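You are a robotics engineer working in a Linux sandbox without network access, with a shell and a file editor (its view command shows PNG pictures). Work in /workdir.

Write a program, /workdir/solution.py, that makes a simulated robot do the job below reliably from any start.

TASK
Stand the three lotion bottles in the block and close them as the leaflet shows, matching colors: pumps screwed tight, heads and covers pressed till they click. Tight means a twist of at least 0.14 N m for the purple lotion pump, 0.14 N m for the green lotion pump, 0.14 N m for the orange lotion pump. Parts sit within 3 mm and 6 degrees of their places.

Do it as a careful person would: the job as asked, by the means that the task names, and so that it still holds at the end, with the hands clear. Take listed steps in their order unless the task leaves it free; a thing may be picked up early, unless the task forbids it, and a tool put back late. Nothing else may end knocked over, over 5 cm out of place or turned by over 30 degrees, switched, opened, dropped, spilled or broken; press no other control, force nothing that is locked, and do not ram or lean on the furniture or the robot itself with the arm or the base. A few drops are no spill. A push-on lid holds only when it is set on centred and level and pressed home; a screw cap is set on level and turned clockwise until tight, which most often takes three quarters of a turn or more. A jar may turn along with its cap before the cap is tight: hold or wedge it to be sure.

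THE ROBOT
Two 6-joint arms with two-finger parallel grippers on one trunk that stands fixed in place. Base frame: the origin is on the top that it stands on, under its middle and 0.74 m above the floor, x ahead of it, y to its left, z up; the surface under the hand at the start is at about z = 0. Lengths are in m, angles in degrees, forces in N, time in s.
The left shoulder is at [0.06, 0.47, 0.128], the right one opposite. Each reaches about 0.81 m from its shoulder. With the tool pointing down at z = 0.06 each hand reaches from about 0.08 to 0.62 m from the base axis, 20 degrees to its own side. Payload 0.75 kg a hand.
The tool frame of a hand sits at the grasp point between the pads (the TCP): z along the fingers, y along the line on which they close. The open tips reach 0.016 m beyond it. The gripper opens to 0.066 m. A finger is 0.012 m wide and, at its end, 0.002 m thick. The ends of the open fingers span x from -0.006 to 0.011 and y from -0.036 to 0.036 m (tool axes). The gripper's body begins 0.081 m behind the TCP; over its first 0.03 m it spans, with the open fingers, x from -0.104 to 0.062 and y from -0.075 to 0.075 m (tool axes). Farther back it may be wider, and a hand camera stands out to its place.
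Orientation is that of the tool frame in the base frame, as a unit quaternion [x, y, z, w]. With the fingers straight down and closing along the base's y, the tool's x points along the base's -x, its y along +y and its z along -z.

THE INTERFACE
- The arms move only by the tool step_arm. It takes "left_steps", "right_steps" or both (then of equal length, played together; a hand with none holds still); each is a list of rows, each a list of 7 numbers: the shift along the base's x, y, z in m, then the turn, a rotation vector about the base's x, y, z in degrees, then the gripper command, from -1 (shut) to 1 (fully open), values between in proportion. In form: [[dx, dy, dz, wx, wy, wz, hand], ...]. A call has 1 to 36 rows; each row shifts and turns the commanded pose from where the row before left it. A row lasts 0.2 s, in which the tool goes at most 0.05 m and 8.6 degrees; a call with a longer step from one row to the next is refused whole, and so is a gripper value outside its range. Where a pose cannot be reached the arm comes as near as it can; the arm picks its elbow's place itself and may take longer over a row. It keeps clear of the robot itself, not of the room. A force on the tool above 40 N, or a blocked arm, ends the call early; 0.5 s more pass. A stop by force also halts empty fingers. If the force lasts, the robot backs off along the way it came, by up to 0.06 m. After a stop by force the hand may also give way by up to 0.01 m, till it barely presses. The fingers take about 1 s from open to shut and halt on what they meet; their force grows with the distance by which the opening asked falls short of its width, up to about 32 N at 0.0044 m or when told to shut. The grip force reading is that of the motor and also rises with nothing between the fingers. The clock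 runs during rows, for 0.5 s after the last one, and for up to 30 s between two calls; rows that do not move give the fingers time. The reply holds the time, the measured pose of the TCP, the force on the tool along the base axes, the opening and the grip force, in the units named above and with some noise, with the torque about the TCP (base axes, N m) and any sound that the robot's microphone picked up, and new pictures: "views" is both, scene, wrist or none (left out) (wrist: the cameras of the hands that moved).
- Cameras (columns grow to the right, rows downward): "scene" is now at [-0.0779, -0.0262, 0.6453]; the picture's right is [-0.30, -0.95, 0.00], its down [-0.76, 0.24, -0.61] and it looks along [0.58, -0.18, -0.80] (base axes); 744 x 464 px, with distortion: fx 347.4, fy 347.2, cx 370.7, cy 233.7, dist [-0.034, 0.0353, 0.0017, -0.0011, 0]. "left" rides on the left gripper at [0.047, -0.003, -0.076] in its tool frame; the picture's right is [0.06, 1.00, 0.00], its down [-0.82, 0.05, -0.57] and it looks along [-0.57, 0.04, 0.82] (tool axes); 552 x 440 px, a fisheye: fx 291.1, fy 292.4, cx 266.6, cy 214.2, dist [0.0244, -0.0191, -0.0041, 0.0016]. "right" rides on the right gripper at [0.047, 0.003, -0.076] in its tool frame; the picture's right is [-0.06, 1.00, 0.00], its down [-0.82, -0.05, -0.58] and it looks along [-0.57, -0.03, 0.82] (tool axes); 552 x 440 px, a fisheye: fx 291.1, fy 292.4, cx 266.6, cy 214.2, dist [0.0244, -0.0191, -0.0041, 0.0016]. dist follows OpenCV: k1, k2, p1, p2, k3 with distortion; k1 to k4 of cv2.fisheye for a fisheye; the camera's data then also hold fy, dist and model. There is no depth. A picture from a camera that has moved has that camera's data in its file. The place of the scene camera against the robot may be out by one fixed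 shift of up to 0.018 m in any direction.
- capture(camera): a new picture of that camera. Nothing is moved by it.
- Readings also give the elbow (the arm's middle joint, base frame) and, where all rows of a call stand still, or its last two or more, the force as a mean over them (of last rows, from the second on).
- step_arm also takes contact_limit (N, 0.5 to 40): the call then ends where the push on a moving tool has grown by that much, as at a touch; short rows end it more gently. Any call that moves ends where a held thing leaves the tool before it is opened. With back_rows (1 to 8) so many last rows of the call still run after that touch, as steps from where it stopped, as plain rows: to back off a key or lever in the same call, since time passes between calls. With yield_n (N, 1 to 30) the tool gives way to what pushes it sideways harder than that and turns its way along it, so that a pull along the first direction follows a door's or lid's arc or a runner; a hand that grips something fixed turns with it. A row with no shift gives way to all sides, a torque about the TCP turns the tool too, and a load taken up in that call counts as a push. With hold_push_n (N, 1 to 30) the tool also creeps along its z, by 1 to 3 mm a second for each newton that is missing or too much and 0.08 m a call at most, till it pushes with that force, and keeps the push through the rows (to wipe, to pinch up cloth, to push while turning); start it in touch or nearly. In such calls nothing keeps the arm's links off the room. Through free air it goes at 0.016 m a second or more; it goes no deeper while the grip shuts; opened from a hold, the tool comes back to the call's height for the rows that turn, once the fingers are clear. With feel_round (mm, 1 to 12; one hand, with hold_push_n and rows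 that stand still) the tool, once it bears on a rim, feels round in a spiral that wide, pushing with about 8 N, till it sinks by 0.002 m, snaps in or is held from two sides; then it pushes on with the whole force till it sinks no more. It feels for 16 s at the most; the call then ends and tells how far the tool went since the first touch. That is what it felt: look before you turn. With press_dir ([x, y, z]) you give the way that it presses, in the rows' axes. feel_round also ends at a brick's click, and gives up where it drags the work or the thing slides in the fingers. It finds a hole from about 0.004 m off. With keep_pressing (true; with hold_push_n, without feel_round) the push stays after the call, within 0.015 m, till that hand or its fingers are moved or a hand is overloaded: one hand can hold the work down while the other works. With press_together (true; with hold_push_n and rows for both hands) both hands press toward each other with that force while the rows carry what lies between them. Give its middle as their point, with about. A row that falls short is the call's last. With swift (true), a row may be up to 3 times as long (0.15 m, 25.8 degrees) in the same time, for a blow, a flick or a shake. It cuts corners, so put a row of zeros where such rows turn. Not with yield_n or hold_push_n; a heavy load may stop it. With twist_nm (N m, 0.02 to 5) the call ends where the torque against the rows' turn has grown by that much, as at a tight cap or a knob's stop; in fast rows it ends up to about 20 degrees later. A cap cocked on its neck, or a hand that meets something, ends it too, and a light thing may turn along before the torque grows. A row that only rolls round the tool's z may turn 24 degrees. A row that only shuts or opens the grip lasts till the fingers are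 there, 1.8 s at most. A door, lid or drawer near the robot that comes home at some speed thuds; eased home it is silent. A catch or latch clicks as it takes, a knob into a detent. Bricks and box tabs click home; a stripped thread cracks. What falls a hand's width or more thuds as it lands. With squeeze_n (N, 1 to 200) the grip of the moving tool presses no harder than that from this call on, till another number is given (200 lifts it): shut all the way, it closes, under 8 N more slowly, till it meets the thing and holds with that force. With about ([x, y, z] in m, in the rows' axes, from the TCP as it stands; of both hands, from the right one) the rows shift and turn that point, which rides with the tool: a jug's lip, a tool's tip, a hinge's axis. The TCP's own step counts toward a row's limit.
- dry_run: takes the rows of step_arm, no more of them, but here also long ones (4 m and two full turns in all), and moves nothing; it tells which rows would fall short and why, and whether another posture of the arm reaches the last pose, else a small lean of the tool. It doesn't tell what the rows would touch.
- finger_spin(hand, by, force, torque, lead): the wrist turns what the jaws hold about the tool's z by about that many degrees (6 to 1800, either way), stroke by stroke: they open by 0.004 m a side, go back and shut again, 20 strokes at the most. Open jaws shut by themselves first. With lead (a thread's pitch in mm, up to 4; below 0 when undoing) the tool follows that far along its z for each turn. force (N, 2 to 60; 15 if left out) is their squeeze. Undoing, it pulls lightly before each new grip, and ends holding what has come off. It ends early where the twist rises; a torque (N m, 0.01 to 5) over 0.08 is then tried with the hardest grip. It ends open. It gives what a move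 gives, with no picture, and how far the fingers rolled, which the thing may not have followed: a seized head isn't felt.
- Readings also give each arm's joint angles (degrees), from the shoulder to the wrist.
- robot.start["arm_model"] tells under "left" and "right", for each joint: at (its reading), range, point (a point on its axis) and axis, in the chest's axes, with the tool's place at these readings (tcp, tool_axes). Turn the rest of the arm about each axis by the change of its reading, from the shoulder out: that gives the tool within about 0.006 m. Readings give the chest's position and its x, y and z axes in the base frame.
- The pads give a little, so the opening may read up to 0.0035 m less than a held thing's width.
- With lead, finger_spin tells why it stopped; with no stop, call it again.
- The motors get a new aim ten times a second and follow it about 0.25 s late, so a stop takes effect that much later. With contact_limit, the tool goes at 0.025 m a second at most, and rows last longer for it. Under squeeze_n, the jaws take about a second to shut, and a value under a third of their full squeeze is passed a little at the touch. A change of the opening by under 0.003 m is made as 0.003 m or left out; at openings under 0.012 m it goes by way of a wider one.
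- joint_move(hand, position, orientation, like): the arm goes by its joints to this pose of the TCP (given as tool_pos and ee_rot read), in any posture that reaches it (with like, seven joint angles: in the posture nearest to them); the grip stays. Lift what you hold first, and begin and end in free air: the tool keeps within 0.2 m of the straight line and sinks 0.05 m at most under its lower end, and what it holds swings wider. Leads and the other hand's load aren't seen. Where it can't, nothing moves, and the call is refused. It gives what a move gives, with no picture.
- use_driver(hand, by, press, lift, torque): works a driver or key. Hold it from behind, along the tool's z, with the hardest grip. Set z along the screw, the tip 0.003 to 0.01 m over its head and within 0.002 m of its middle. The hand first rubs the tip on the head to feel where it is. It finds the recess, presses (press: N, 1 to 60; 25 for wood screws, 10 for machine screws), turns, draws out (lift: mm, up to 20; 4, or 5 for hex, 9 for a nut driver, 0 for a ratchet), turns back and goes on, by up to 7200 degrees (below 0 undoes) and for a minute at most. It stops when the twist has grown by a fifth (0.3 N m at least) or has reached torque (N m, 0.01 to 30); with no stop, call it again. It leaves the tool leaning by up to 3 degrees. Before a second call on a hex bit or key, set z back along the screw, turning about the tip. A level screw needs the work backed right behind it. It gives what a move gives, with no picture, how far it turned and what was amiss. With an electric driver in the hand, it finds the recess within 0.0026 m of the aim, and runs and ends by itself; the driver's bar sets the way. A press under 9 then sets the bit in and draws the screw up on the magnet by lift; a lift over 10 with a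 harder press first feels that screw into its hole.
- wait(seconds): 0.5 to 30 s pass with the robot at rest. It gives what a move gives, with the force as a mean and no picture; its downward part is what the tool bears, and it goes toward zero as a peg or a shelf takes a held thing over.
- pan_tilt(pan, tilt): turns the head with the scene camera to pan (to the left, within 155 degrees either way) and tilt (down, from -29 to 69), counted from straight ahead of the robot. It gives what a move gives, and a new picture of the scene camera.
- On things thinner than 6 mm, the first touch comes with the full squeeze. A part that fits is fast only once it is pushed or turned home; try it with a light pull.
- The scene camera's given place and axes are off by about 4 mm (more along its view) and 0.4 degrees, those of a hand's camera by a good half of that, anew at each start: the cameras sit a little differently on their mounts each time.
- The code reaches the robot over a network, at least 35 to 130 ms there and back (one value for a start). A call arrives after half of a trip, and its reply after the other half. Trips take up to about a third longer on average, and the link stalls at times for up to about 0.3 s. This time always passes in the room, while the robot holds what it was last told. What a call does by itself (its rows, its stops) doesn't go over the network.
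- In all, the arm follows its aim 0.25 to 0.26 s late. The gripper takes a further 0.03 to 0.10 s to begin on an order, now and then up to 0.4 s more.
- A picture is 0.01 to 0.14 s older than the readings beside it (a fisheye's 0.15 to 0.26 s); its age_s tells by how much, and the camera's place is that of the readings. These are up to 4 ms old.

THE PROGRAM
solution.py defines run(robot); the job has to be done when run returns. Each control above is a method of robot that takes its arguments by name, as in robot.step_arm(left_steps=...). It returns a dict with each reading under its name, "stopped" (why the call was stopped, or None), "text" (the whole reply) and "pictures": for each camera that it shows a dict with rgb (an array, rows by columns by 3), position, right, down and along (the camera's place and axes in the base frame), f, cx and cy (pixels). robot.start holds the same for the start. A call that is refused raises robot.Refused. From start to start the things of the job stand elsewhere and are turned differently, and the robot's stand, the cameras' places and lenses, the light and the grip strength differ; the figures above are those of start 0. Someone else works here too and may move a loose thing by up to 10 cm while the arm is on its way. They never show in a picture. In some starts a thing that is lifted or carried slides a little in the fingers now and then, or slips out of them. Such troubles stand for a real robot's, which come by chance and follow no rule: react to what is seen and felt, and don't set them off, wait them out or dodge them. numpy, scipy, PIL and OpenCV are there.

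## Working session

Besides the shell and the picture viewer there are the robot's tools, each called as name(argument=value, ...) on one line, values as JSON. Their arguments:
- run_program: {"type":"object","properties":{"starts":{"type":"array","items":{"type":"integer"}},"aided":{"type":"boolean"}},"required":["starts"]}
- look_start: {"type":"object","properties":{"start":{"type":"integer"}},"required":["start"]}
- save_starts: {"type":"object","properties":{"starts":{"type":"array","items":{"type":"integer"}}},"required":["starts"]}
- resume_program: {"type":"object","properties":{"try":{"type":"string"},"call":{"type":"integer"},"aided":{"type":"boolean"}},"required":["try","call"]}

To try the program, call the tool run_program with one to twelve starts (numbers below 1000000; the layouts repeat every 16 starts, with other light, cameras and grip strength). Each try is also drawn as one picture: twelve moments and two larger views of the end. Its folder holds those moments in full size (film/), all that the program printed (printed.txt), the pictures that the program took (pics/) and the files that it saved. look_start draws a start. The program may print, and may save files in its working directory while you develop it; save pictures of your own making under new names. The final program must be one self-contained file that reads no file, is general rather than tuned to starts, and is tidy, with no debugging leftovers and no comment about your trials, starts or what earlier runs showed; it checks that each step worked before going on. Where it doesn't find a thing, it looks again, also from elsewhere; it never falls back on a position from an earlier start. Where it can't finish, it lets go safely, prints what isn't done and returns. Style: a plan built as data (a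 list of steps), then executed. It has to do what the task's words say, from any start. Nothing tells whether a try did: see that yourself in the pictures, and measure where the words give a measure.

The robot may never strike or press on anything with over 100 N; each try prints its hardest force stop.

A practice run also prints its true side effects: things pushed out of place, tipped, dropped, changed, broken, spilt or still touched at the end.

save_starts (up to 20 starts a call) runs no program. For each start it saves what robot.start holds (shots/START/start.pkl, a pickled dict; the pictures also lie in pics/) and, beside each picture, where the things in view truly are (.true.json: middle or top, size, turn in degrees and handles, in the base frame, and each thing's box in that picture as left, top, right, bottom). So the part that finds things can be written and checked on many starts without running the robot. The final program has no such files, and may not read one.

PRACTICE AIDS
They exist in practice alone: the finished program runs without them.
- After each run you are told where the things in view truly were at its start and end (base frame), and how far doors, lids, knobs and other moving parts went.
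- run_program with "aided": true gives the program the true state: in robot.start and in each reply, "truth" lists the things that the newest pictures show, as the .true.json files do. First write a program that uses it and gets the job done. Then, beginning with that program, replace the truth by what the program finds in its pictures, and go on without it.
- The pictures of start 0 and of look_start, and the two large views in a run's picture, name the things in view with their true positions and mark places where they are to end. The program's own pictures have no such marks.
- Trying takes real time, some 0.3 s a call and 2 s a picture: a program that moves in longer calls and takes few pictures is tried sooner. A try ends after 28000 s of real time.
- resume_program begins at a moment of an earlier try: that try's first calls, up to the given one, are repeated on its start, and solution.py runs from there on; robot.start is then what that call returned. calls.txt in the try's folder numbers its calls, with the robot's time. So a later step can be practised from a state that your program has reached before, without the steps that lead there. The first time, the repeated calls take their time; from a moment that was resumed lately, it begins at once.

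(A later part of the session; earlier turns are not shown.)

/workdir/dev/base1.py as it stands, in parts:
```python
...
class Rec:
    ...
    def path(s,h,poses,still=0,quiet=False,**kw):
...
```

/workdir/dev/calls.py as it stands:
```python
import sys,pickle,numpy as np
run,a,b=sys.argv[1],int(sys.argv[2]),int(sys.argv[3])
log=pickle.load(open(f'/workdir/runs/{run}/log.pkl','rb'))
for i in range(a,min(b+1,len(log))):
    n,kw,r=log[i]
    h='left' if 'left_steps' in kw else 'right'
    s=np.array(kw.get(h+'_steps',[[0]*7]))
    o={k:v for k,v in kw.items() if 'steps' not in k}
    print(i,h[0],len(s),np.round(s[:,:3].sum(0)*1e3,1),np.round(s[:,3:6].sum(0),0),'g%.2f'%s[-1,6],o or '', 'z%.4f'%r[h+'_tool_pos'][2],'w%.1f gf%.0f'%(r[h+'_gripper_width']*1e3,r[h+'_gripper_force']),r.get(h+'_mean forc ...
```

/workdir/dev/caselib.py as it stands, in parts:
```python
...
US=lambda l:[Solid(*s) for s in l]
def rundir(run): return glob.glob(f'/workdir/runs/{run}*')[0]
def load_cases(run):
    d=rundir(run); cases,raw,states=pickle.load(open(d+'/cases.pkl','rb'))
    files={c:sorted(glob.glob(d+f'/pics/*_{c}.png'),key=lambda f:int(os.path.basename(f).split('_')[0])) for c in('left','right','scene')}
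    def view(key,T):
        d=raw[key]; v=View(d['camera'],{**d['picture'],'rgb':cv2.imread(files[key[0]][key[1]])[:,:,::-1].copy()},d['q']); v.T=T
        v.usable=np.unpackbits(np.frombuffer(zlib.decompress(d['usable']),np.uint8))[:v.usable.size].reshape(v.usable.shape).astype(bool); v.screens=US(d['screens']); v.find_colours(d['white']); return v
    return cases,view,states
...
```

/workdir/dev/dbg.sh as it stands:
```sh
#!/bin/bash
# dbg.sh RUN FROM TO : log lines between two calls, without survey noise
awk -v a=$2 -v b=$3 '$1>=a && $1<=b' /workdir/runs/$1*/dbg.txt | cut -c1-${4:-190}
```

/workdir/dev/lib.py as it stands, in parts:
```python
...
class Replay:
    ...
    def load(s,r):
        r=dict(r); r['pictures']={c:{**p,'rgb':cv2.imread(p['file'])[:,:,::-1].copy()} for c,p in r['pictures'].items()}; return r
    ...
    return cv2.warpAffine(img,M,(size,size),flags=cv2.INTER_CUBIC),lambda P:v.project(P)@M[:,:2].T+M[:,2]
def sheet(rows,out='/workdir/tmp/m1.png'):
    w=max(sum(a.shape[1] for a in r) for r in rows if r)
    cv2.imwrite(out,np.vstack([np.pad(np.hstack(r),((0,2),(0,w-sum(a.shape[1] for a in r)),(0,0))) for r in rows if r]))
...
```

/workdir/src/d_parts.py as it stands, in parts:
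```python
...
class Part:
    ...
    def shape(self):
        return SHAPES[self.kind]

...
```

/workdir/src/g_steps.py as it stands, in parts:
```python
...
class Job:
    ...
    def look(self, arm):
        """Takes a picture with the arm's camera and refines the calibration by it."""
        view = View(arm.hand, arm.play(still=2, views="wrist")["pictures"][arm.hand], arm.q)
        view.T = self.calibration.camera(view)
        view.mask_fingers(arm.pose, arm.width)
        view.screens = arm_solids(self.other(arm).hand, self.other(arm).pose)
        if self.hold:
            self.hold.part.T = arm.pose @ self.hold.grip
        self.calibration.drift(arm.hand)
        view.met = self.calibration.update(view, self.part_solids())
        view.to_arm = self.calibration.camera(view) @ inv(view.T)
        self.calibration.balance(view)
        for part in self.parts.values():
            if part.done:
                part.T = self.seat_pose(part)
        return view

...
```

run_program(starts=[16,18,19,25], aided=true)

```text
start 16: the program ran to its end; ended at 2015 s after 730 calls; force stops 0; side effects: none; picture: runs/024_start16/film.png
truly, at the start (base frame, m): capping block middle [0.346, -0.01, 0.027], turned -90.0 degrees; purple lotion bottle middle [0.354, 0.173, 0.053], turned 0.0 degrees; green lotion bottle middle [0.25, 0.14, 0.053], turned 152.0 degrees; orange lotion bottle middle [0.455, 0.184, 0.053], turned 101.0 degrees; purple lotion pump middle [0.166, -0.206, 0.025], turned -126.0 degrees; purple pump head middle [0.206, -0.121, 0.019], turned 6.0 degrees; purple pump cover middle [0.508, -0.35, 0.015], turned -123.0 degrees; green lotion pump middle [0.429, -0.111, 0.025], turned -112.0 degrees; green pump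 head middle [0.187, 0.158, 0.019], turned 15.0 degrees; green pump cover middle [0.34, -0.339, 0.028], turned -132.0 degrees; orange lotion pump middle [0.336, -0.21, 0.066], turned -90.0 degrees; orange pump head middle [0.26, -0.088, 0.019], turned 154.0 degrees; orange pump cover middle [0.076, -0.173, 0.018], turned -45.0 degrees; white prep board middle [0.326, -0.01, 0.005], turned -90.0 degrees; pump rack middle [0.336, -0.21, 0.043], turned -90.0 degrees; capping leaflet middle [0.599, -0.013, 0.133], turned -89.0 degrees
truly, at the end (base frame, m): capping block middle [0.347, -0.01, 0.027], turned -90.0 degrees; purple lotion bottle middle [0.354, 0.075, 0.063], turned -90.0 degrees; green lotion bottle middle [0.355, -0.009, 0.063], turned -90.0 degrees; orange lotion bottle middle [0.355, -0.094, 0.063], turned -90.0 degrees; purple lotion pump middle [0.51, 0.074, 0.05], turned 129.0 degrees; purple pump head middle [0.206, -0.121, 0.019], turned 6.0 degrees; purple pump cover middle [0.508, -0.35, 0.015], turned -123.0 degrees; green lotion pump middle [0.355, -0.009, 0.081], turned -23.0 degrees; green pump cover middle [0.356, -0.009, 0.127], turned -110.0 degrees; orange lotion pump middle [0.355, -0.094, 0.081], turned 100.0 degrees; orange pump cover middle [0.356, -0.094, 0.127], turned -83.0 degrees; guest towel middle [0.296, -0.503, 0.019], its own corners [[0.24, -0.394, 0.003], [0.224, -0.532, 0.019], [0.186, -0.612, 0.007], [0.314, -0.406, 0.05]], 33% lying open; pump rack middle [0.336, -0.21, 0.043], turned -90.0 degrees
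Looking again: the purple pump is not where it should be.
Looking again: the purple pump was not found.
Looking again: the purple pump was not found.
Looking again: the purple pump was not found.
Looking again: the purple pump was not found.
Looking again: the purple pump was not found.
Not done: purple pump, purple head, purple cover.
cpu 190 calls 731

start 18: the program ran to its end; ended at 1846 s after 625 calls; force stops 0; side effects: none; picture: runs/024_start18/film.png
truly, at the start (base frame, m): capping block middle [0.346, 0.09, 0.027], turned -90.0 degrees; purple lotion bottle middle [0.437, 0.162, 0.053], turned 11.0 degrees; green lotion bottle middle [0.237, 0.251, 0.053], turned 85.0 degrees; orange lotion bottle middle [0.455, 0.08, 0.053], turned -86.0 degrees; purple lotion pump middle [0.171, -0.166, 0.016], turned -177.0 degrees; purple pump head middle [0.175, -0.002, 0.019], turned -76.0 degrees; purple pump cover middle [0.39, -0.225, 0.027], turned 161.0 degrees; green lotion pump middle [0.412, -0.085, 0.028], turned 172.0 degrees; green pump head middle [0.145, 0.3, 0.009], turned -87.0 degrees; green pump cover middle [0.303, -0.234, 0.028], turned 138.0 degrees; orange lotion pump middle [0.336, -0.11, 0.066], turned -90.0 degrees; orange pump head middle [0.169, -0.045, 0.019], turned -135.0 degrees; orange pump cover middle [0.163, -0.301, 0.018], turned -83.0 degrees; white prep board middle [0.326, 0.09, 0.005], turned -90.0 degrees; pump rack middle [0.336, -0.11, 0.043], turned -90.0 degrees; guest towel middle [0.296, -0.403, 0.019], its own corners [[0.24, -0.294, 0.003], [0.224, -0.432, 0.019], [0.186, -0.512, 0.007], [0.314, -0.306, 0.05]], 33% lying open
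truly, at the end (base frame, m): capping block middle [0.353, 0.132, 0.027], turned -88.0 degrees; purple lotion bottle middle [0.357, 0.217, 0.063], turned -88.0 degrees; green lotion bottle middle [0.364, 0.137, 0.072], turned -88.0 degrees; orange lotion bottle middle [0.364, 0.048, 0.063], turned -88.0 degrees; purple lotion pump middle [0.357, 0.217, 0.081], turned 68.0 degrees; purple pump head middle [0.175, -0.002, 0.019], turned -76.0 degrees; purple pump cover middle [0.39, -0.225, 0.027], turned 162.0 degrees; green lotion pump middle [0.366, 0.14, 0.09], turned 53.0 degrees; green pump head middle [0.145, 0.3, 0.009], turned -87.0 degrees; green pump cover middle [0.303, -0.234, 0.028], turned 138.0 degrees; orange lotion pump middle [0.364, 0.048, 0.083], turned 37.0 degrees; orange pump head middle [0.169, -0.045, 0.019], turned -135.0 degrees; orange pump cover middle [0.163, -0.301, 0.018], turned -83.0 degrees; guest towel middle [0.296, -0.403, 0.019], its own corners [[0.24, -0.294, 0.003], [0.224, -0.432, 0.019], [0.186, -0.512, 0.007], [0.315, -0.306, 0.049]], 33% lying open; pump rack middle [0.336, -0.11, 0.043], turned -90.0 degrees; white prep board middle [0.326, 0.09, 0.005], turned -90.0 degrees
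Looking again: the fingers did not close on the orange pump as they should.
Looking again: the fingers did not close on the green pump as they should.
Looking again: the green bottle was not found.
Looking again: the green bottle was not found.
Looking again: the green bottle was not found.
Looking again: the green bottle was not found.
Looking again: the green bottle was not found.
Looking again: the green bottle was not found.
Not done: green bottle, green pump, orange pump, purple head, green head, orange head, purple cover, green cover, orange cover.
cpu 213 calls 626

start 19: the program ran to its end; ended at 1757 s after 621 calls; force stops 0; side effects: none; picture: runs/024_start19/film.png
truly, at the start (base frame, m): capping block middle [0.346, 0.14, 0.027], turned -90.0 degrees; purple lotion bottle middle [0.451, 0.33, 0.053], turned 24.0 degrees; green lotion bottle middle [0.1, 0.315, 0.021], turned 38.0 degrees; orange lotion bottle middle [0.451, 0.012, 0.053], turned -85.0 degrees; purple lotion pump middle [0.138, -0.053, 0.016], turned -89.0 degrees; purple pump head middle [0.273, 0.038, 0.019], turned -95.0 degrees; purple pump cover middle [0.378, -0.162, 0.027], turned -5.0 degrees; green lotion pump middle [0.436, 0.092, 0.025], turned 167.0 degrees; green pump head middle [0.137, 0.271, 0.009], turned -174.0 degrees; green pump cover middle [0.307, -0.184, 0.028], turned -32.0 degrees; orange lotion pump middle [0.432, 0.17, 0.025], turned -179.0 degrees; orange pump head middle [0.172, 0.016, 0.019], turned -12.0 degrees; orange pump cover middle [0.222, -0.182, 0.028], turned -136.0 degrees; white prep board middle [0.326, 0.14, 0.005], turned -90.0 degrees; pump rack middle [0.336, -0.06, 0.043], turned -90.0 degrees; guest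 towel middle [0.296, -0.353, 0.019], its own corners [[0.24, -0.243, 0.003], [0.224, -0.382, 0.019], [0.186, -0.462, 0.007], [0.315, -0.256, 0.05]], 33% lying open
truly, at the end (base frame, m): capping block middle [0.346, 0.14, 0.027], turned -90.0 degrees; purple lotion bottle middle [0.355, 0.225, 0.063], turned -89.0 degrees; green lotion bottle middle [0.354, 0.14, 0.063], turned -90.0 degrees; orange lotion bottle middle [0.355, 0.055, 0.063], turned -89.0 degrees; purple lotion pump middle [0.355, 0.225, 0.081], turned 101.0 degrees; purple pump cover middle [0.355, 0.225, 0.127], turned 67.0 degrees; green lotion pump middle [0.354, 0.14, 0.081], turned 64.0 degrees; green pump cover middle [0.354, 0.14, 0.127], turned -122.0 degrees; orange lotion pump middle [0.355, 0.055, 0.081], turned 19.0 degrees; orange pump cover middle [0.355, 0.055, 0.127], turned -106.0 degrees; guest towel middle [0.296, -0.353, 0.019], its own corners [[0.24, -0.243, 0.003], [0.224, -0.382, 0.019], [0.186, -0.462, 0.007], [0.315, -0.256, 0.05]], 33% lying open; white prep board middle [0.326, 0.14, 0.005], turned -90.0 degrees; pump rack middle [0.336, -0.06, 0.043], turned -90.0 degrees; capping leaflet middle [0.602, 0.128, 0.133], turned -90.0 degrees
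Looking again: the green bottle is not where it should be.
Looking again: no hand can take the orange head.
All three bottles are closed.
cpu 141 calls 622

start 25: the program ran to its end; ended at 2167 s after 797 calls; force stops 4, the hardest at 47 N; side effects: none; picture: runs/024_start25/film.png
truly, at the start (base frame, m): capping block middle [0.399, 0.117, 0.027], turned 99.0 degrees; purple lotion bottle middle [0.336, 0.305, 0.053], turned -90.0 degrees; green lotion bottle middle [0.171, 0.203, 0.053], turned -86.0 degrees; orange lotion bottle middle [0.421, 0.305, 0.053], turned -90.0 degrees; purple lotion pump middle [0.161, -0.17, 0.016], turned -13.0 degrees; purple pump head middle [0.272, 0.01, 0.019], turned 150.0 degrees; purple pump cover middle [0.52, -0.191, 0.015], turned 81.0 degrees; green lotion pump middle [0.357, -0.061, 0.025], turned 111.0 degrees; green pump head middle [0.149, 0.262, 0.009], turned 94.0 degrees; green pump cover middle [0.377, -0.211, 0.027], turned -49.0 degrees; orange lotion pump middle [0.336, -0.11, 0.066], turned -90.0 degrees; orange pump head middle [0.251, 0.069, 0.019], turned 86.0 degrees; orange pump cover middle [0.18, -0.239, 0.028], turned -137.0 degrees; pump rack middle [0.336, -0.11, 0.043], turned -90.0 degrees; white prep board middle [0.326, 0.09, 0.005], turned -90.0 degrees; guest towel middle [0.296, -0.403, 0.019], its own corners [[0.24, -0.293, 0.003], [0.224, -0.432, 0.019], [0.186, -0.512, 0.007], [0.315, -0.306, 0.05]], 33% lying open
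truly, at the end (base frame, m): capping block middle [0.399, 0.117, 0.027], turned 99.0 degrees; purple lotion bottle middle [0.405, 0.032, 0.063], turned 100.0 degrees; green lotion bottle middle [0.391, 0.115, 0.063], turned 99.0 degrees; orange lotion bottle middle [0.378, 0.199, 0.063], turned 99.0 degrees; purple lotion pump middle [0.405, 0.032, 0.081], turned 91.0 degrees; purple pump cover middle [0.405, 0.032, 0.127], turned -94.0 degrees; green lotion pump middle [0.391, 0.115, 0.081], turned -106.0 degrees; green pump cover middle [0.391, 0.115, 0.127], turned -135.0 degrees; orange lotion pump middle [0.378, 0.199, 0.081], turned 28.0 degrees; orange pump cover middle [0.378, 0.199, 0.127], turned -82.0 degrees; guest towel middle [0.296, -0.403, 0.019], its own corners [[0.24, -0.293, 0.003], [0.224, -0.432, 0.019], [0.186, -0.512, 0.007], [0.315, -0.306, 0.05]], 33% lying open; pump rack middle [0.336, -0.11, 0.043], turned -90.0 degrees; white prep board middle [0.326, 0.09, 0.005], turned -90.0 degrees
Looking again: the right arm has no free way.
Looking again: the left arm was stopped: stopped in row 3 (left hand): the force on the tool passed its limit at 42 N (the readings are from after the stop); the commanded pose is now the measured one.
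Looking again: the left arm was stopped: stopped in row 4 (left hand): the force on the tool passed its limit at 41 N (the readings are from after the stop); the commanded pose is now the measured one.
Looking again: the left arm was stopped: stopped in row 1 (left hand): the force on the tool passed its limit at 47 N (the readings are from after the stop); the commanded pose is now the measured one.
Looking again: the left arm was stopped: stopped in row 3 (left hand): the force on the tool passed its limit at 46 N (the readings are from after the stop); the commanded pose is now the measured one.
All three bottles are closed.
cpu 141 calls 798
```

```bash
cd /workdir; ls -la --time-style=full-iso runs/024_start*/log.pkl runs/024_start*/solution.py | awk '{print $7,$9}'; grep -h "stroke" runs/024_start18/dbg.txt | cut -c1-150; grep -n "trouble in ex" runs/024_start*/dbg.txt | cut -c1-170
```

```text
23:24:19.748425248 runs/024_start16/log.pkl
22:46:54.503276173 runs/024_start16/solution.py
23:21:23.916417832 runs/024_start18/log.pkl
22:46:54.430465641 runs/024_start18/solution.py
23:23:35.936423400 runs/024_start19/log.pkl
22:46:53.990435106 runs/024_start19/solution.py
23:26:07.052429774 runs/024_start25/log.pkl
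22:46:53.990435106 runs/024_start25/solution.py
155 strokeplan left lean 0 count 33
167 t499 stroke orange pump 240 [-0.7 -1.6 -2.0][1.1 0.1 0.3] F [1.0, -0.8, 4.3] T [-0.22, -0.14, 0.06] heard None | None
245 strokeplan left lean 0 count 33
253 t757 stroke purple pump 240 [0.1 -0.1 -1.2][0.4 0.4 0.1] F [-0.1, -0.3, -0.1] T [-0.28, -0.18, 0.07] heard None | None
258 t777 stroke purple pump 240 [0.0 1.3 -1.2][-0.5 -0.6 0.4] F [2.1, -0.8, -0.1] T [-0.08, -0.22, 0.02] heard None | None
263 t792 stroke purple pump 60 [0.2 -0.3 -0.2][-0.3 0.9 1.2] F [-0.3, 0.7, 0.7] T [0.03, -0.02, -0.03] heard None | stopped in row 9 (left hand): the 
268 t800 stroke purple pump 7 [-0.4 0.1 -0.0][-0.0 0.0 0.9] F [-1.6, -0.1, -0.3] T [-0.04, -0.02, -0.24] heard None | stopped in row 3 (left hand): th
325 strokeplan left lean 0 count 33
337 t957 stroke green pump 240 [0.3 0.6 -0.6][-0.0 -0.2 0.6] F [3.7, -5.0, -0.1] T [-0.08, -0.04, 0.07] heard None | None
342 t978 stroke green pump 240 [0.8 -1.3 -1.3][0.1 -0.1 0.5] F [2.1, -4.3, 2.2] T [-0.13, -0.07, 0.06] heard None | None
runs/024_start16/dbg.txt:288:287    trouble in execute : the purple pump is not where it should be
runs/024_start16/dbg.txt:343:334    trouble in execute : the purple pump was not found
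runs/024_start16/dbg.txt:395:381    trouble in execute : the purple pump was not found
runs/024_start16/dbg.txt:447:426    trouble in execute : the purple pump was not found
runs/024_start16/dbg.txt:499:472    trouble in execute : the purple pump was not found
runs/024_start16/dbg.txt:552:519    trouble in execute : the purple pump was not found
runs/024_start18/dbg.txt:181:170    trouble in execute : the fingers did not close on the orange pump as they should
runs/024_start18/dbg.txt:351:348    trouble in execute : the fingers did not close on the green pump as they should
runs/024_start18/dbg.txt:409:397    trouble in execute : the green bottle was not found
runs/024_start18/dbg.txt:461:445    trouble in execute : the green bottle was not found
runs/024_start18/dbg.txt:511:487    trouble in execute : the green bottle was not found
runs/024_start18/dbg.txt:563:535    trouble in execute : the green bottle was not found
runs/024_start18/dbg.txt:614:580    trouble in execute : the green bottle was not found
runs/024_start18/dbg.txt:665:625    trouble in execute : the green bottle was not found
runs/024_start19/dbg.txt:227:204    trouble in execute : the green bottle is not where it should be
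runs/024_start19/dbg.txt:459:415    trouble in execute : no hand can take the orange head
runs/024_start25/dbg.txt:209:191    trouble in execute : the right arm has no free way
runs/024_start25/dbg.txt:426:397    trouble in execute : the left arm was stopped: stopped in row 3 (left hand): the force on the tool passed its limit at 42 N (the readi
runs/024_start25/dbg.txt:487:451    trouble in execute : the left arm was stopped: stopped in row 4 (left hand): the force on the tool passed its limit at 41 N (the readi
runs/024_start25/dbg.txt:549:509    trouble in execute : the left arm was stopped: stopped in row 1 (left hand): the force on the tool passed its limit at 47 N (the readi
runs/024_start25/dbg.txt:611:569    trouble in execute : the left arm was stopped: stopped in row 3 (left hand): the force on the tool passed its limit at 46 N (the readi
```

```bash
cd /workdir && dev/dbg.sh 024_start18 140 171 150; python3 dev/calls.py 024_start18 157 171 | cut -c1-170; python3 dev/calls.py 024_start18 335 348 | cut -c1-170
```

```text
140    look 1 bl 157/166 bo 15/15 ra 28/35 stray [-0.0 0.0 0.1][0.0 -0.0 -0.0]
140 hold orange pump q0.46 tool axes [-0.7 -0.1 0.5][0.2 -0.2 -0.0] w29.3
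140 hold orange pump q0.48 tool axes [-1.0 -0.1 1.2][0.1 -0.1 -0.0] w29.3
141    travel right [355.4 10.6 196.2] [0.9 -1.2 1.7][-0.0 -0.0 0.1]
142    look 1 bl 159/167 bo 51/52 ra 12/20 stray [0.1 0.1 -0.0][0.0 -0.0 0.0]
142 hold orange pump q0.50 tool axes [-0.0 -0.2 0.5][0.0 0.1 -0.0] w29.3
142 hold orange pump q0.51 tool axes [-0.1 -0.2 0.9][0.0 0.4 -0.0] w29.3
142 release lean 8 c0.05 q [58.2 40.1 34.8 1.2 95.8 -6.5]
142 refit orange bottle q0.63 [0.5 -0.3 -0.0][0.0 0.0 -0.0]
143    move [-1.1 1.0 0.4][-0.1 -0.2 0.1] [6.4, 9.2, 3.2]
144    move [-0.9 1.1 -3.6][-0.4 0.4 0.3] [4.3, 6.8, 1.9]
149    settle 5 [0.4 0.9 3.7][-0.1 -0.0 0.3]
150    move [-1.1 -0.5 -1.6][0.4 -0.1 -0.1] [5.5, 8.4, 2.1]
152 t463 felt orange pump 0 [-0.9 0.0 -0.3][1.8 -0.9 -0.1] F [-3.8, -6.1, -3.7] T [0.14, -0.13, -0.02] heard None | stopped in row 10 (right hand): it
154    move [-0.2 0.1 1.6][-0.0 0.2 0.1] [-1.8, -2.0, -3.1]
155    look 1 bl 131/139 bo 62/62 ra 12/21 stray [-0.1 -0.1 -0.0][-0.0 0.0 0.0]
155 refit orange pump q0.40 [-0.2 0.2 0.6][-0.0 -0.1 0.0]
155 t469 ===== screw orange pump
155 strokeplan left lean 0 count 33
156    travel right [300.0 -420.0 250.0] [0.6 0.3 -2.3][-0.3 0.5 0.3]
157    travel left [354.3 9.7 163.5] [1.1 1.5 1.5][-0.1 0.1 -0.0]
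158    look 1 bl 155/162 bo 62/62 ra 24/25 stray [0.1 0.1 0.1][0.0 -0.0 -0.0]
158 refit orange pump q0.69 [0.2 0.3 0.1][0.0 -0.0 -0.1]
159    move [-0.6 -0.4 2.2][-0.2 0.1 -0.1] [6.2, -9.8, 3.5]
159    settle 0 [-0.6 -0.4 2.2][-0.2 0.1 -0.1]
160    move [-0.8 -1.2 4.1][-0.2 0.0 -0.0] [3.8, -7.2, 2.3]
165    settle 5 [0.7 -0.1 1.6][-0.2 -0.2 0.2]
167 t499 stroke orange pump 240 [-0.7 -1.6 -2.0][1.1 0.1 0.3] F [1.0, -0.8, 4.3] T [-0.22, -0.14, 0.06] heard None | None
169    settle 0 [-0.1 -2.0 1.7][0.8 0.1 0.1]
170    trouble in execute : the fingers did not close on the orange pump as they should
171    move [0.9 -0.1 4.4][-0.5 -0.6 -0.1] [-5.8, 7.5, -3.2]
157 l 19 [  56.1 -408.6  -82. ] [ 1. -3. 60.] g0.39  z0.1638 w46.4 gf0 [-5.0, 8.18, -3.18] [-0.02, -0.1, 0.04]   
158 l 2 [0. 0. 0.] [0. 0. 0.] g0.39 {'views': 'wrist'} z0.1639 w46.4 gf0 [-5.03, 7.36, -2.99] [-0.02, -0.04, -0.01]   pic
159 l 6 [-1.6 -0.5 -2. ] [-2. -1. -0.] g0.39  z0.1448 w46.4 gf0 [6.36, -9.47, 2.29] [0.07, 0.1, 0.02]   
160 l 10 [  1.2  -0.6 -32.6] [1. 0. 0.] g0.39  z0.1188 w46.4 gf0 [3.97, -6.0, 2.07] [0.12, 0.08, -0.01]   
161 l 4 [1.  1.7 4.9] [-1. -1.  0.] g0.39  z0.1161 w46.4 gf0 [5.21, -8.19, 1.71] [0.08, 0.06, 0.0]   
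162 l 4 [  1.7  -1.7 -20.1] [2. 1. 0.] g0.39  z0.1148 w46.4 gf0 [-3.11, 4.43, -1.01] [0.05, 0.01, 0.03]   
163 l 4 [-0.5  0.6 -3.7] [1. 1. 0.] g0.39  z0.1108 w46.4 gf0 [-2.6, 3.91, -0.23] [0.05, -0.05, -0.01]   
164 l 4 [ 0.4  0.5 28.1] [-2. -1.  0.] g0.39  z0.1167 w46.4 gf0 [-1.02, 1.42, -2.59] [-0.1, -0.08, 0.01]   
165 l 4 [ -0.4   0.5 -27.4] [ 2.  1. -0.] g0.39  z0.1143 w46.4 gf0 [1.42, -2.07, 1.94] [0.08, 0.12, -0.02]   
166 l 3 [0. 0. 0.] [0. 0. 0.] g-1.00 {'squeeze_n': 200} z0.1138 w29.2 gf27 [-2.83, 4.37, 0.38] [-0.13, -0.14, 0.0]   
167 l 35 [ 0. -0.  0.] [  -2.    8. -240.] g-1.00 {'twist_nm': 0.2} z0.1119 w29.2 gf27 [0.8, -2.0, 4.99] [-0.22, -0.14, 0.06]   
168 l 3 [0. 0. 0.] [0. 0. 0.] g0.39  z0.1108 w46.2 gf0 [1.48, -2.36, 2.17] [0.01, 0.09, 0.0]   
169 l 36 [ 0.  0. -0.] [  1. -12. 240.] g0.39  z0.1146 w45.8 gf0 [1.12, -3.13, 2.43] [-0.1, -0.07, 0.04]   
170 l 3 [0. 0. 0.] [0. 0. 0.] g-1.00 {'squeeze_n': 200} z0.1108 w0.0 gf20 [-2.95, 4.03, -0.27] [-0.13, -0.05, 0.03]   
171 l 9 [ 0.7 -1.4 44.9] [-1. -0.  0.] g-1.00  z0.1550 w0.0 gf20 [-4.99, 7.85, -2.6] [-0.11, -0.07, 0.03]   
335 l 4 [-0.8  1.7 -8. ] [0. 0. 0.] g0.39  z0.1131 w45.5 gf0 [3.46, -4.52, 0.89] [0.11, 0.05, 0.01]   
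336 l 3 [0. 0. 0.] [0. 0. 0.] g-1.00 {'squeeze_n': 200} z0.1131 w29.2 gf27 [2.12, -2.59, -0.02] [-0.01, 0.02, -0.04]   
337 l 35 [-0.  0.  0.] [   2.    1. -240.] g-1.00 {'twist_nm': 0.2} z0.1125 w28.7 gf27 [3.52, -4.21, 0.08] [-0.08, -0.04, 0.07]   
338 l 3 [0. 0. 0.] [0. 0. 0.] g0.39  z0.1127 w45.7 gf0 [-1.47, 1.74, -0.93] [-0.08, -0.1, -0.02]   
339 l 36 [-0.  0. -0.] [ -0.  -4. 240.] g0.39  z0.1182 w45.7 gf0 [0.13, -0.05, 0.03] [0.11, 0.04, -0.04]   
340 l 4 [  1.5   1.8 -14. ] [1. 0. 1.] g0.39  z0.1123 w45.7 gf0 [0.51, -0.85, 1.77] [0.09, 0.09, -0.02]   
341 l 3 [0. 0. 0.] [0. 0. 0.] g-1.00 {'squeeze_n': 200} z0.1119 w28.9 gf28 [0.95, -1.22, 3.7] [0.15, 0.19, 0.02]   
342 l 35 [ 0. -0.  0.] [  -4.    8. -240.] g-1.00 {'twist_nm': 0.2} z0.1106 w28.7 gf27 [1.72, -3.88, 1.34] [-0.13, -0.07, 0.06]   
343 l 3 [0. 0. 0.] [0. 0. 0.] g0.39  z0.1107 w45.7 gf0 [-1.51, 1.82, -1.02] [-0.07, -0.05, -0.05]   
344 l 36 [0. 0. 0.] [  0.  -4. 240.] g0.39  z0.1055 w46.7 gf0 [-4.67, -5.48, -3.04] [-0.22, -0.04, -0.31]   
345 l 4 [  7.6   5.4 -11.8] [3. 2. 2.] g0.39  z0.1045 w46.4 gf1 [-6.67, -7.08, 6.48] [-0.29, -0.24, -0.28]   
346 l 4 [ 3.7  5.5 25.7] [-2. -2.  1.] g0.39  z0.1052 w46.6 gf1 [-1.34, -16.86, -3.31] [-0.32, 0.0, -0.32]   
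347 l 4 [2.7 5.  3.6] [-0. -0.  0.] g0.39  z0.1087 w46.6 gf0 [-0.77, -17.23, -3.85] [-0.25, 0.06, -0.32]   
348 l 3 [0. 0. 0.] [0. 0. 0.] g-1.00 {'squeeze_n': 200} z0.1176 w0.0 gf19 [-1.45, -13.47, 0.74] [-0.1, 0.1, 0.0]   
```

```bash
cd /workdir && cat > dev/truth.py <<'E'
import sys,pickle,numpy as np
run,a,b=sys.argv[1],int(sys.argv[2]),int(sys.argv[3]); log=pickle.load(open(f'/workdir/runs/{run}/log.pkl','rb')); last={}
for i,(n,kw,r) in enumerate(log[:b+1]):
    for t in r.get('truth') or []:
        c=np.r_[np.array(t['centre'])*1e3,t.get('yaw',0)]; o=last.get(t['name'])
        if o is not None and i>=a and (np.abs(c-o[1])[:3].max()>1.6) and all(w in t['name'] for w in sys.argv[4:]): print(o[0],'->',i,t['name'],o[1].round(),c.round())
        last[t['name']]=(i,c)
E
python3 dev/truth.py 024_start18 140 400; cat > dev/pics.py <<'E'
import sys,cv2,numpy as np,pickle,glob,os
run=sys.argv[1]; d=f'/workdir/runs/{run}'; log=pickle.load(open(d+'/log.pkl','rb'))
files={c:sorted(glob.glob(d+f'/pics/*_{c}.png'),key=lambda f:int(os.path.basename(f).split('_')[0])) for c in('left','right','scene')}; by={}
for i,(n,kw,r) in enumerate(log):
    for c in r.get('pictures',{}):
        if files[c]: by[i]=files[c].pop(0)
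ims=[]
for n in sys.argv[2:]:
    k=min(by,key=lambda i:abs(i-int(n))); im=cv2.imread(by[k]); im=im[12:452,96:648] if im.shape[1]!=552 else im; im=np.ascontiguousarray(im); cv2.putText(im,str(k),(4,18),0,.6,(0,255,255),2); ims.append(im)
while len(ims)%3 and len(ims)>3: ims.append(ims[0]*0)
cv2.imwrite('/workdir/tmp/m1.png',np.vstack([np.hstack(ims[i:i+3]) for i in range(0,len(ims),3)]))
E
python3 dev/pics.py 024_start18 158 174 180 328 352 358
```

```text
140 -> 141 orange lotion pump [ 337. -108.  141.  -90.] [355.   3. 168. -56.]
142 -> 143 orange lotion pump [355.   3. 168. -56.] [353.   5. 165. -56.]
143 -> 144 orange lotion pump [353.   5. 165. -56.] [353.   5. 101. -56.]
148 -> 149 orange lotion pump [354.   3. 101. -56.] [355.   5. 107. -56.]
149 -> 150 orange lotion pump [355.   5. 107. -56.] [353.   4.  97. -56.]
150 -> 151 orange lotion bottle [355.   4.  63. -90.] [353.   4.  64. -90.]
150 -> 151 orange lotion pump [353.   4.  97. -56.] [353.   4.  86. -55.]
166 -> 167 orange lotion pump [353.   5.  86. -55.] [354.   5.  84.  66.]
168 -> 169 capping block [346.  90.  27. -90.] [339. 117.  27. -91.]
168 -> 169 purple lotion bottle [353. 174.  63. -90.] [349. 201.  63. -91.]
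168 -> 169 green lotion bottle [353.  90.  63. -90.] [348. 116.  63. -91.]
168 -> 169 orange lotion bottle [354.   5.  63. -90.] [342.  36.  73. -91.]
168 -> 169 orange lotion pump [354.   5.  83.  67.] [340.  39.  93.  34.]
169 -> 170 orange lotion bottle [342.  36.  73. -91.] [347.  32.  63. -91.]
169 -> 170 orange lotion pump [340.  39.  93.  34.] [347.  32.  83.  34.]
228 -> 229 purple lotion pump [ 172. -166.   16.   87.] [ 172. -168.   16.   89.]
229 -> 230 purple lotion pump [ 172. -168.   16.   89.] [ 171. -165.   54.   88.]
231 -> 232 purple lotion pump [ 171. -165.   54.   87.] [ 287.  -52.  159. -101.]
232 -> 233 purple lotion pump [ 287.  -52.  159. -101.] [ 351.  203.  165. -116.]
234 -> 235 purple lotion pump [ 351.  203.  165. -116.] [ 349.  201.  164. -117.]
235 -> 236 purple lotion pump [ 349.  201.  164. -117.] [ 348.  199.  100. -116.]
236 -> 237 purple lotion pump [ 348.  199.  100. -116.] [ 349.  201.  104. -117.]
238 -> 239 purple lotion pump [ 349.  201.  104. -116.] [ 350.  199.   95. -117.]
239 -> 240 purple lotion pump [ 350.  199.   95. -117.] [ 349.  201.   86. -112.]
252 -> 253 purple lotion pump [ 349.  201.   86. -112.] [349. 202.  84.   7.]
257 -> 258 purple lotion pump [348. 202.  84.   7.] [348. 202.  82. 127.]
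283 -> 284 green lotion pump [417. -85.  28.  -8.] [416. -85.  37.  -7.]
284 -> 285 green lotion pump [416. -85.  37.  -7.] [418. -36.  35.  -9.]
285 -> 286 green lotion pump [418. -36.  35.  -9.] [416. -34.  55.  -8.]
287 -> 288 green lotion pump [417. -34.  56.  -7.] [ 192. -185.   54.   62.]
289 -> 290 green lotion pump [ 191. -185.   54.   62.] [ 189. -188.   52.   67.]
290 -> 291 green lotion pump [ 189. -188.   52.   67.] [ 188. -188.   33.   75.]
291 -> 292 green lotion pump [ 188. -188.   33.   75.] [ 188. -186.   26.   65.]
292 -> 293 green lotion pump [ 188. -186.   26.   65.] [ 189. -188.   33.   71.]
293 -> 294 green lotion pump [ 189. -188.   33.   71.] [ 190. -187.   28.   71.]
295 -> 296 green lotion pump [ 189. -188.   29.   66.] [ 190. -187.   25.   76.]
296 -> 297 green lotion pump [ 190. -187.   25.   76.] [ 199. -182.   25.   36.]
308 -> 309 green lotion pump [ 198. -182.   25.   35.] [ 200. -180.   62.   35.]
310 -> 311 green lotion pump [ 200. -180.   62.   35.] [345. 117. 166. 165.]
312 -> 313 green lotion pump [345. 117. 166. 165.] [348. 115. 159. 165.]
313 -> 314 green lotion pump [348. 115. 159. 165.] [350. 115. 103. 164.]
315 -> 316 green lotion pump [349. 114. 102. 164.] [347. 116. 100. 165.]
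317 -> 318 green lotion pump [347. 117. 101. 165.] [347. 114. 100. 164.]
318 -> 319 green lotion pump [347. 114. 100. 164.] [347. 116. 102. 164.]
319 -> 320 green lotion pump [347. 116. 102. 164.] [346. 117.  99. 165.]
320 -> 321 green lotion pump [346. 117.  99. 165.] [348. 117.  86. 165.]
337 -> 338 green lotion pump [347. 118.  85. -73.] [347. 117.  83. -72.]
341 -> 342 green lotion pump [347. 117.  83. -73.] [349. 118.  82.  50.]
342 -> 343 green lotion pump [349. 118.  82.  50.] [347. 117.  81.  50.]
343 -> 344 green lotion bottle [347. 117.  63. -91.] [349. 121.  66. -91.]
343 -> 344 green lotion pump [347. 117.  81.  50.] [349. 124.  84.  50.]
344 -> 345 green lotion pump [349. 124.  84.  50.] [352. 125.  85.  50.]
346 -> 347 capping block [339. 117.  27. -91.] [341. 120.  27. -90.]
346 -> 347 purple lotion bottle [349. 202.  63. -91.] [349. 205.  63. -90.]
346 -> 347 green lotion bottle [350. 123.  67. -90.] [352. 126.  68. -89.]
346 -> 347 orange lotion bottle [346.  32.  63. -91.] [349.  35.  63. -90.]
346 -> 347 purple lotion pump [349. 202.  81.  65.] [349. 205.  81.  65.]
346 -> 347 green lotion pump [352. 126.  86.  50.] [353. 130.  86.  50.]
346 -> 347 orange lotion pump [346.  32.  83.  34.] [349.  35.  83.  34.]
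347 -> 348 capping block [341. 120.  27. -90.] [353. 132.  27. -88.]
347 -> 348 purple lotion bottle [349. 205.  63. -90.] [357. 217.  63. -88.]
347 -> 348 green lotion bottle [352. 126.  68. -89.] [365. 140.  70. -87.]
347 -> 348 orange lotion bottle [349.  35.  63. -90.] [364.  48.  63. -88.]
347 -> 348 purple lotion pump [349. 205.  81.  65.] [357. 217.  81.  68.]
347 -> 348 green lotion pump [353. 130.  86.  50.] [367. 144.  88.  53.]
347 -> 348 orange lotion pump [349.  35.  83.  34.] [364.  48.  83.  37.]
348 -> 349 green lotion bottle [365. 140.  70. -87.] [364. 137.  72. -88.]
348 -> 349 green lotion pump [367. 144.  88.  53.] [366. 140.  90.  53.]
```

View /workdir/tmp/m1.png

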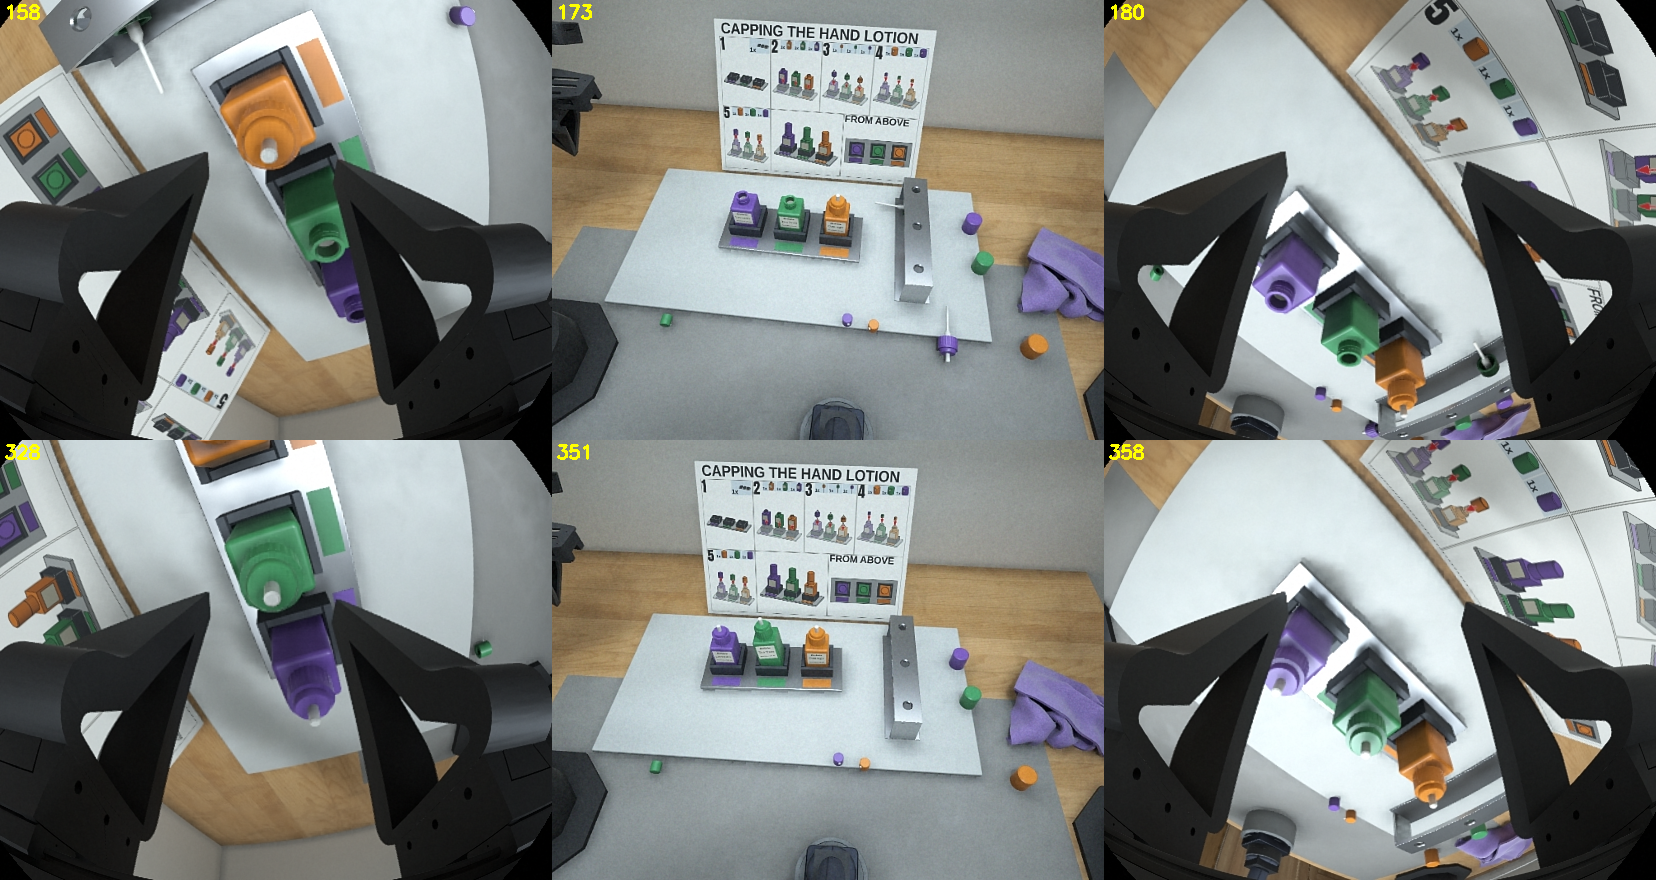

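```bash
cd /workdir && dev/dbg.sh 024_start25 385 399 150; python3 dev/calls.py 024_start25 393 399 | cut -c1-200;  dev/dbg.sh 024_start25 443 452 150 | grep -v confirm; python3 dev/truth.py 024_start25 390 620
```

```text
385    move [0.9 -0.1 0.7][-0.0 -0.2 0.0] [-0.5, 0.8, 1.5]
387 t1071 felt orange head 0 [1.1 -1.0 -1.8][-0.5 -0.6 -0.0] F [0.4, -2.2, 5.6] T [0.05, 0.08, 0.02] heard snap | stopped in row 10 (left hand): it sa
389    move [0.5 -0.4 2.4][-0.1 -0.1 -0.1] [0.6, -0.4, -2.0]
390    look 1 bl 142/143 bo 35/35 ra 7/8 stray [-0.1 -0.1 -0.1][0.0 0.0 -0.0]
390 refit orange head q0.62 [0.2 0.1 2.6][0.1 0.2 0.0]
390 t1076 ===== press orange head
390 t1076 ===== place green head
390 route green head left lean 52 w17 o35 c0.83  -> seat
391    travel left [119.1 261.2 42.5] [0.5 -0.8 0.1][-0.3 -0.1 0.2]
392    look 1 bl 12/23 bo 41/47 ra 9/9 stray [-0.1 0.1 -0.2][0.0 0.0 0.0]
392 refit green head q0.75 [0.5 -0.3 0.3][-0.0 -0.1 -0.1]
393    move [-0.6 0.3 -0.2][0.4 0.1 0.0] [-0.4, -0.3, 1.0]
393    settle 0 [-0.6 0.3 -0.2][0.4 0.1 0.0]
394    move [-0.9 0.4 0.7][0.1 -0.0 -0.1] [-4.3, 0.2, 7.2]
397    trouble in settle : the left arm was stopped: stopped in row 3 (left hand): the force on the tool passed its limit at 42 N (the readings are fr
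397    trouble in execute : the left arm was stopped: stopped in row 3 (left hand): the force on the tool passed its limit at 42 N (the readings are f
398    move [-0.9 -4.6 3.3][-1.3 0.4 0.1] [-0.1, -0.8, -4.1]
399    travel left [300.0 420.0 250.0] [-1.1 -0.3 -3.3][0.2 0.8 -0.1]
393 l 5 [ 12.7   2.5 -10.7] [ 1.  0. -0.] g0.06  z0.0324 w34.7 gf0 [-0.36, -0.37, 1.92] [0.05, -0.06, 0.05]   
394 l 8 [ 18.2   2.  -14.2] [-0. -0. -0.] g0.06  z0.0195 w34.3 gf0 [-3.75, 0.76, 6.44] [-0.08, -0.04, 0.01]   
395 l 4 [ 1.4 -1.5 -1.3] [-0.  0. -0.] g0.06  z0.0193 w35.4 gf2 [-12.99, 3.15, 17.93] [0.27, 0.06, 0.21]   
396 l 4 [ 0.9 -0.4 -0.9] [-0.  0.  0.] g0.06  z0.0193 w35.4 gf2 [-18.77, 6.55, 25.89] [0.28, 0.08, 0.16]   
397 l 4 [ 0.8 -0.3 -1. ] [-0.  0.  0.] g0.06  z0.0193 w35.0 gf0 [-22.2, 7.98, 29.71] [0.02, 0.03, -0.03]  stopped in row 3 (left hand): the force on the tool passed its limit at 42 N (the readings 
398 l 8 [-34.4  -9.3  31.8] [-3.  1.  0.] g0.06  z0.0473 w34.7 gf0 [-0.02, -0.23, -3.37] [-0.02, 0.09, -0.08]   
399 l 24 [181.4 174.1 200.1] [-6. 50. 12.] g0.05  z0.2440 w34.7 gf0 [0.58, -0.42, -2.35] [0.0, -0.11, 0.01]   
444    travel right [300.0 -420.0 250.0] [1.5 0.4 -0.8][-0.5 0.7 0.2]
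444 ##### surveyed
444 t1228 ===== place green head
444 route green head left lean 51 w17 o35 c0.96  -> seat
445    travel left [119.5 261.3 43.1] [-0.2 -0.4 1.9][-0.1 -0.5 0.0]
446    look 1 bl 14/23 bo 43/47 ra 9/9 stray [-0.1 0.1 -0.1][0.0 -0.0 0.0]
446 refit green head q0.71 [0.4 -0.3 0.4][0.0 -0.3 0.2]
447    move [-0.5 -0.6 0.4][0.1 0.0 -0.2] [0.3, -0.8, 1.6]
447    settle 0 [-0.5 -0.6 0.4][0.1 0.0 -0.2]
448    move [-1.2 -0.4 0.6][-0.1 0.0 -0.2] [-4.2, -0.4, 6.2]
451    trouble in settle : the left arm was stopped: stopped in row 4 (left hand): the force on the tool passed its limit at 41 N (the readings are fr
451    trouble in execute : the left arm was stopped: stopped in row 4 (left hand): the force on the tool passed its limit at 41 N (the readings are f
452    move [-1.9 -4.1 3.4][-1.5 0.6 0.1] [1.5, -0.4, -2.8]
508 -> 509 green pump head [149. 262.   9.  94.] [149. 264.   9.  94.]
```

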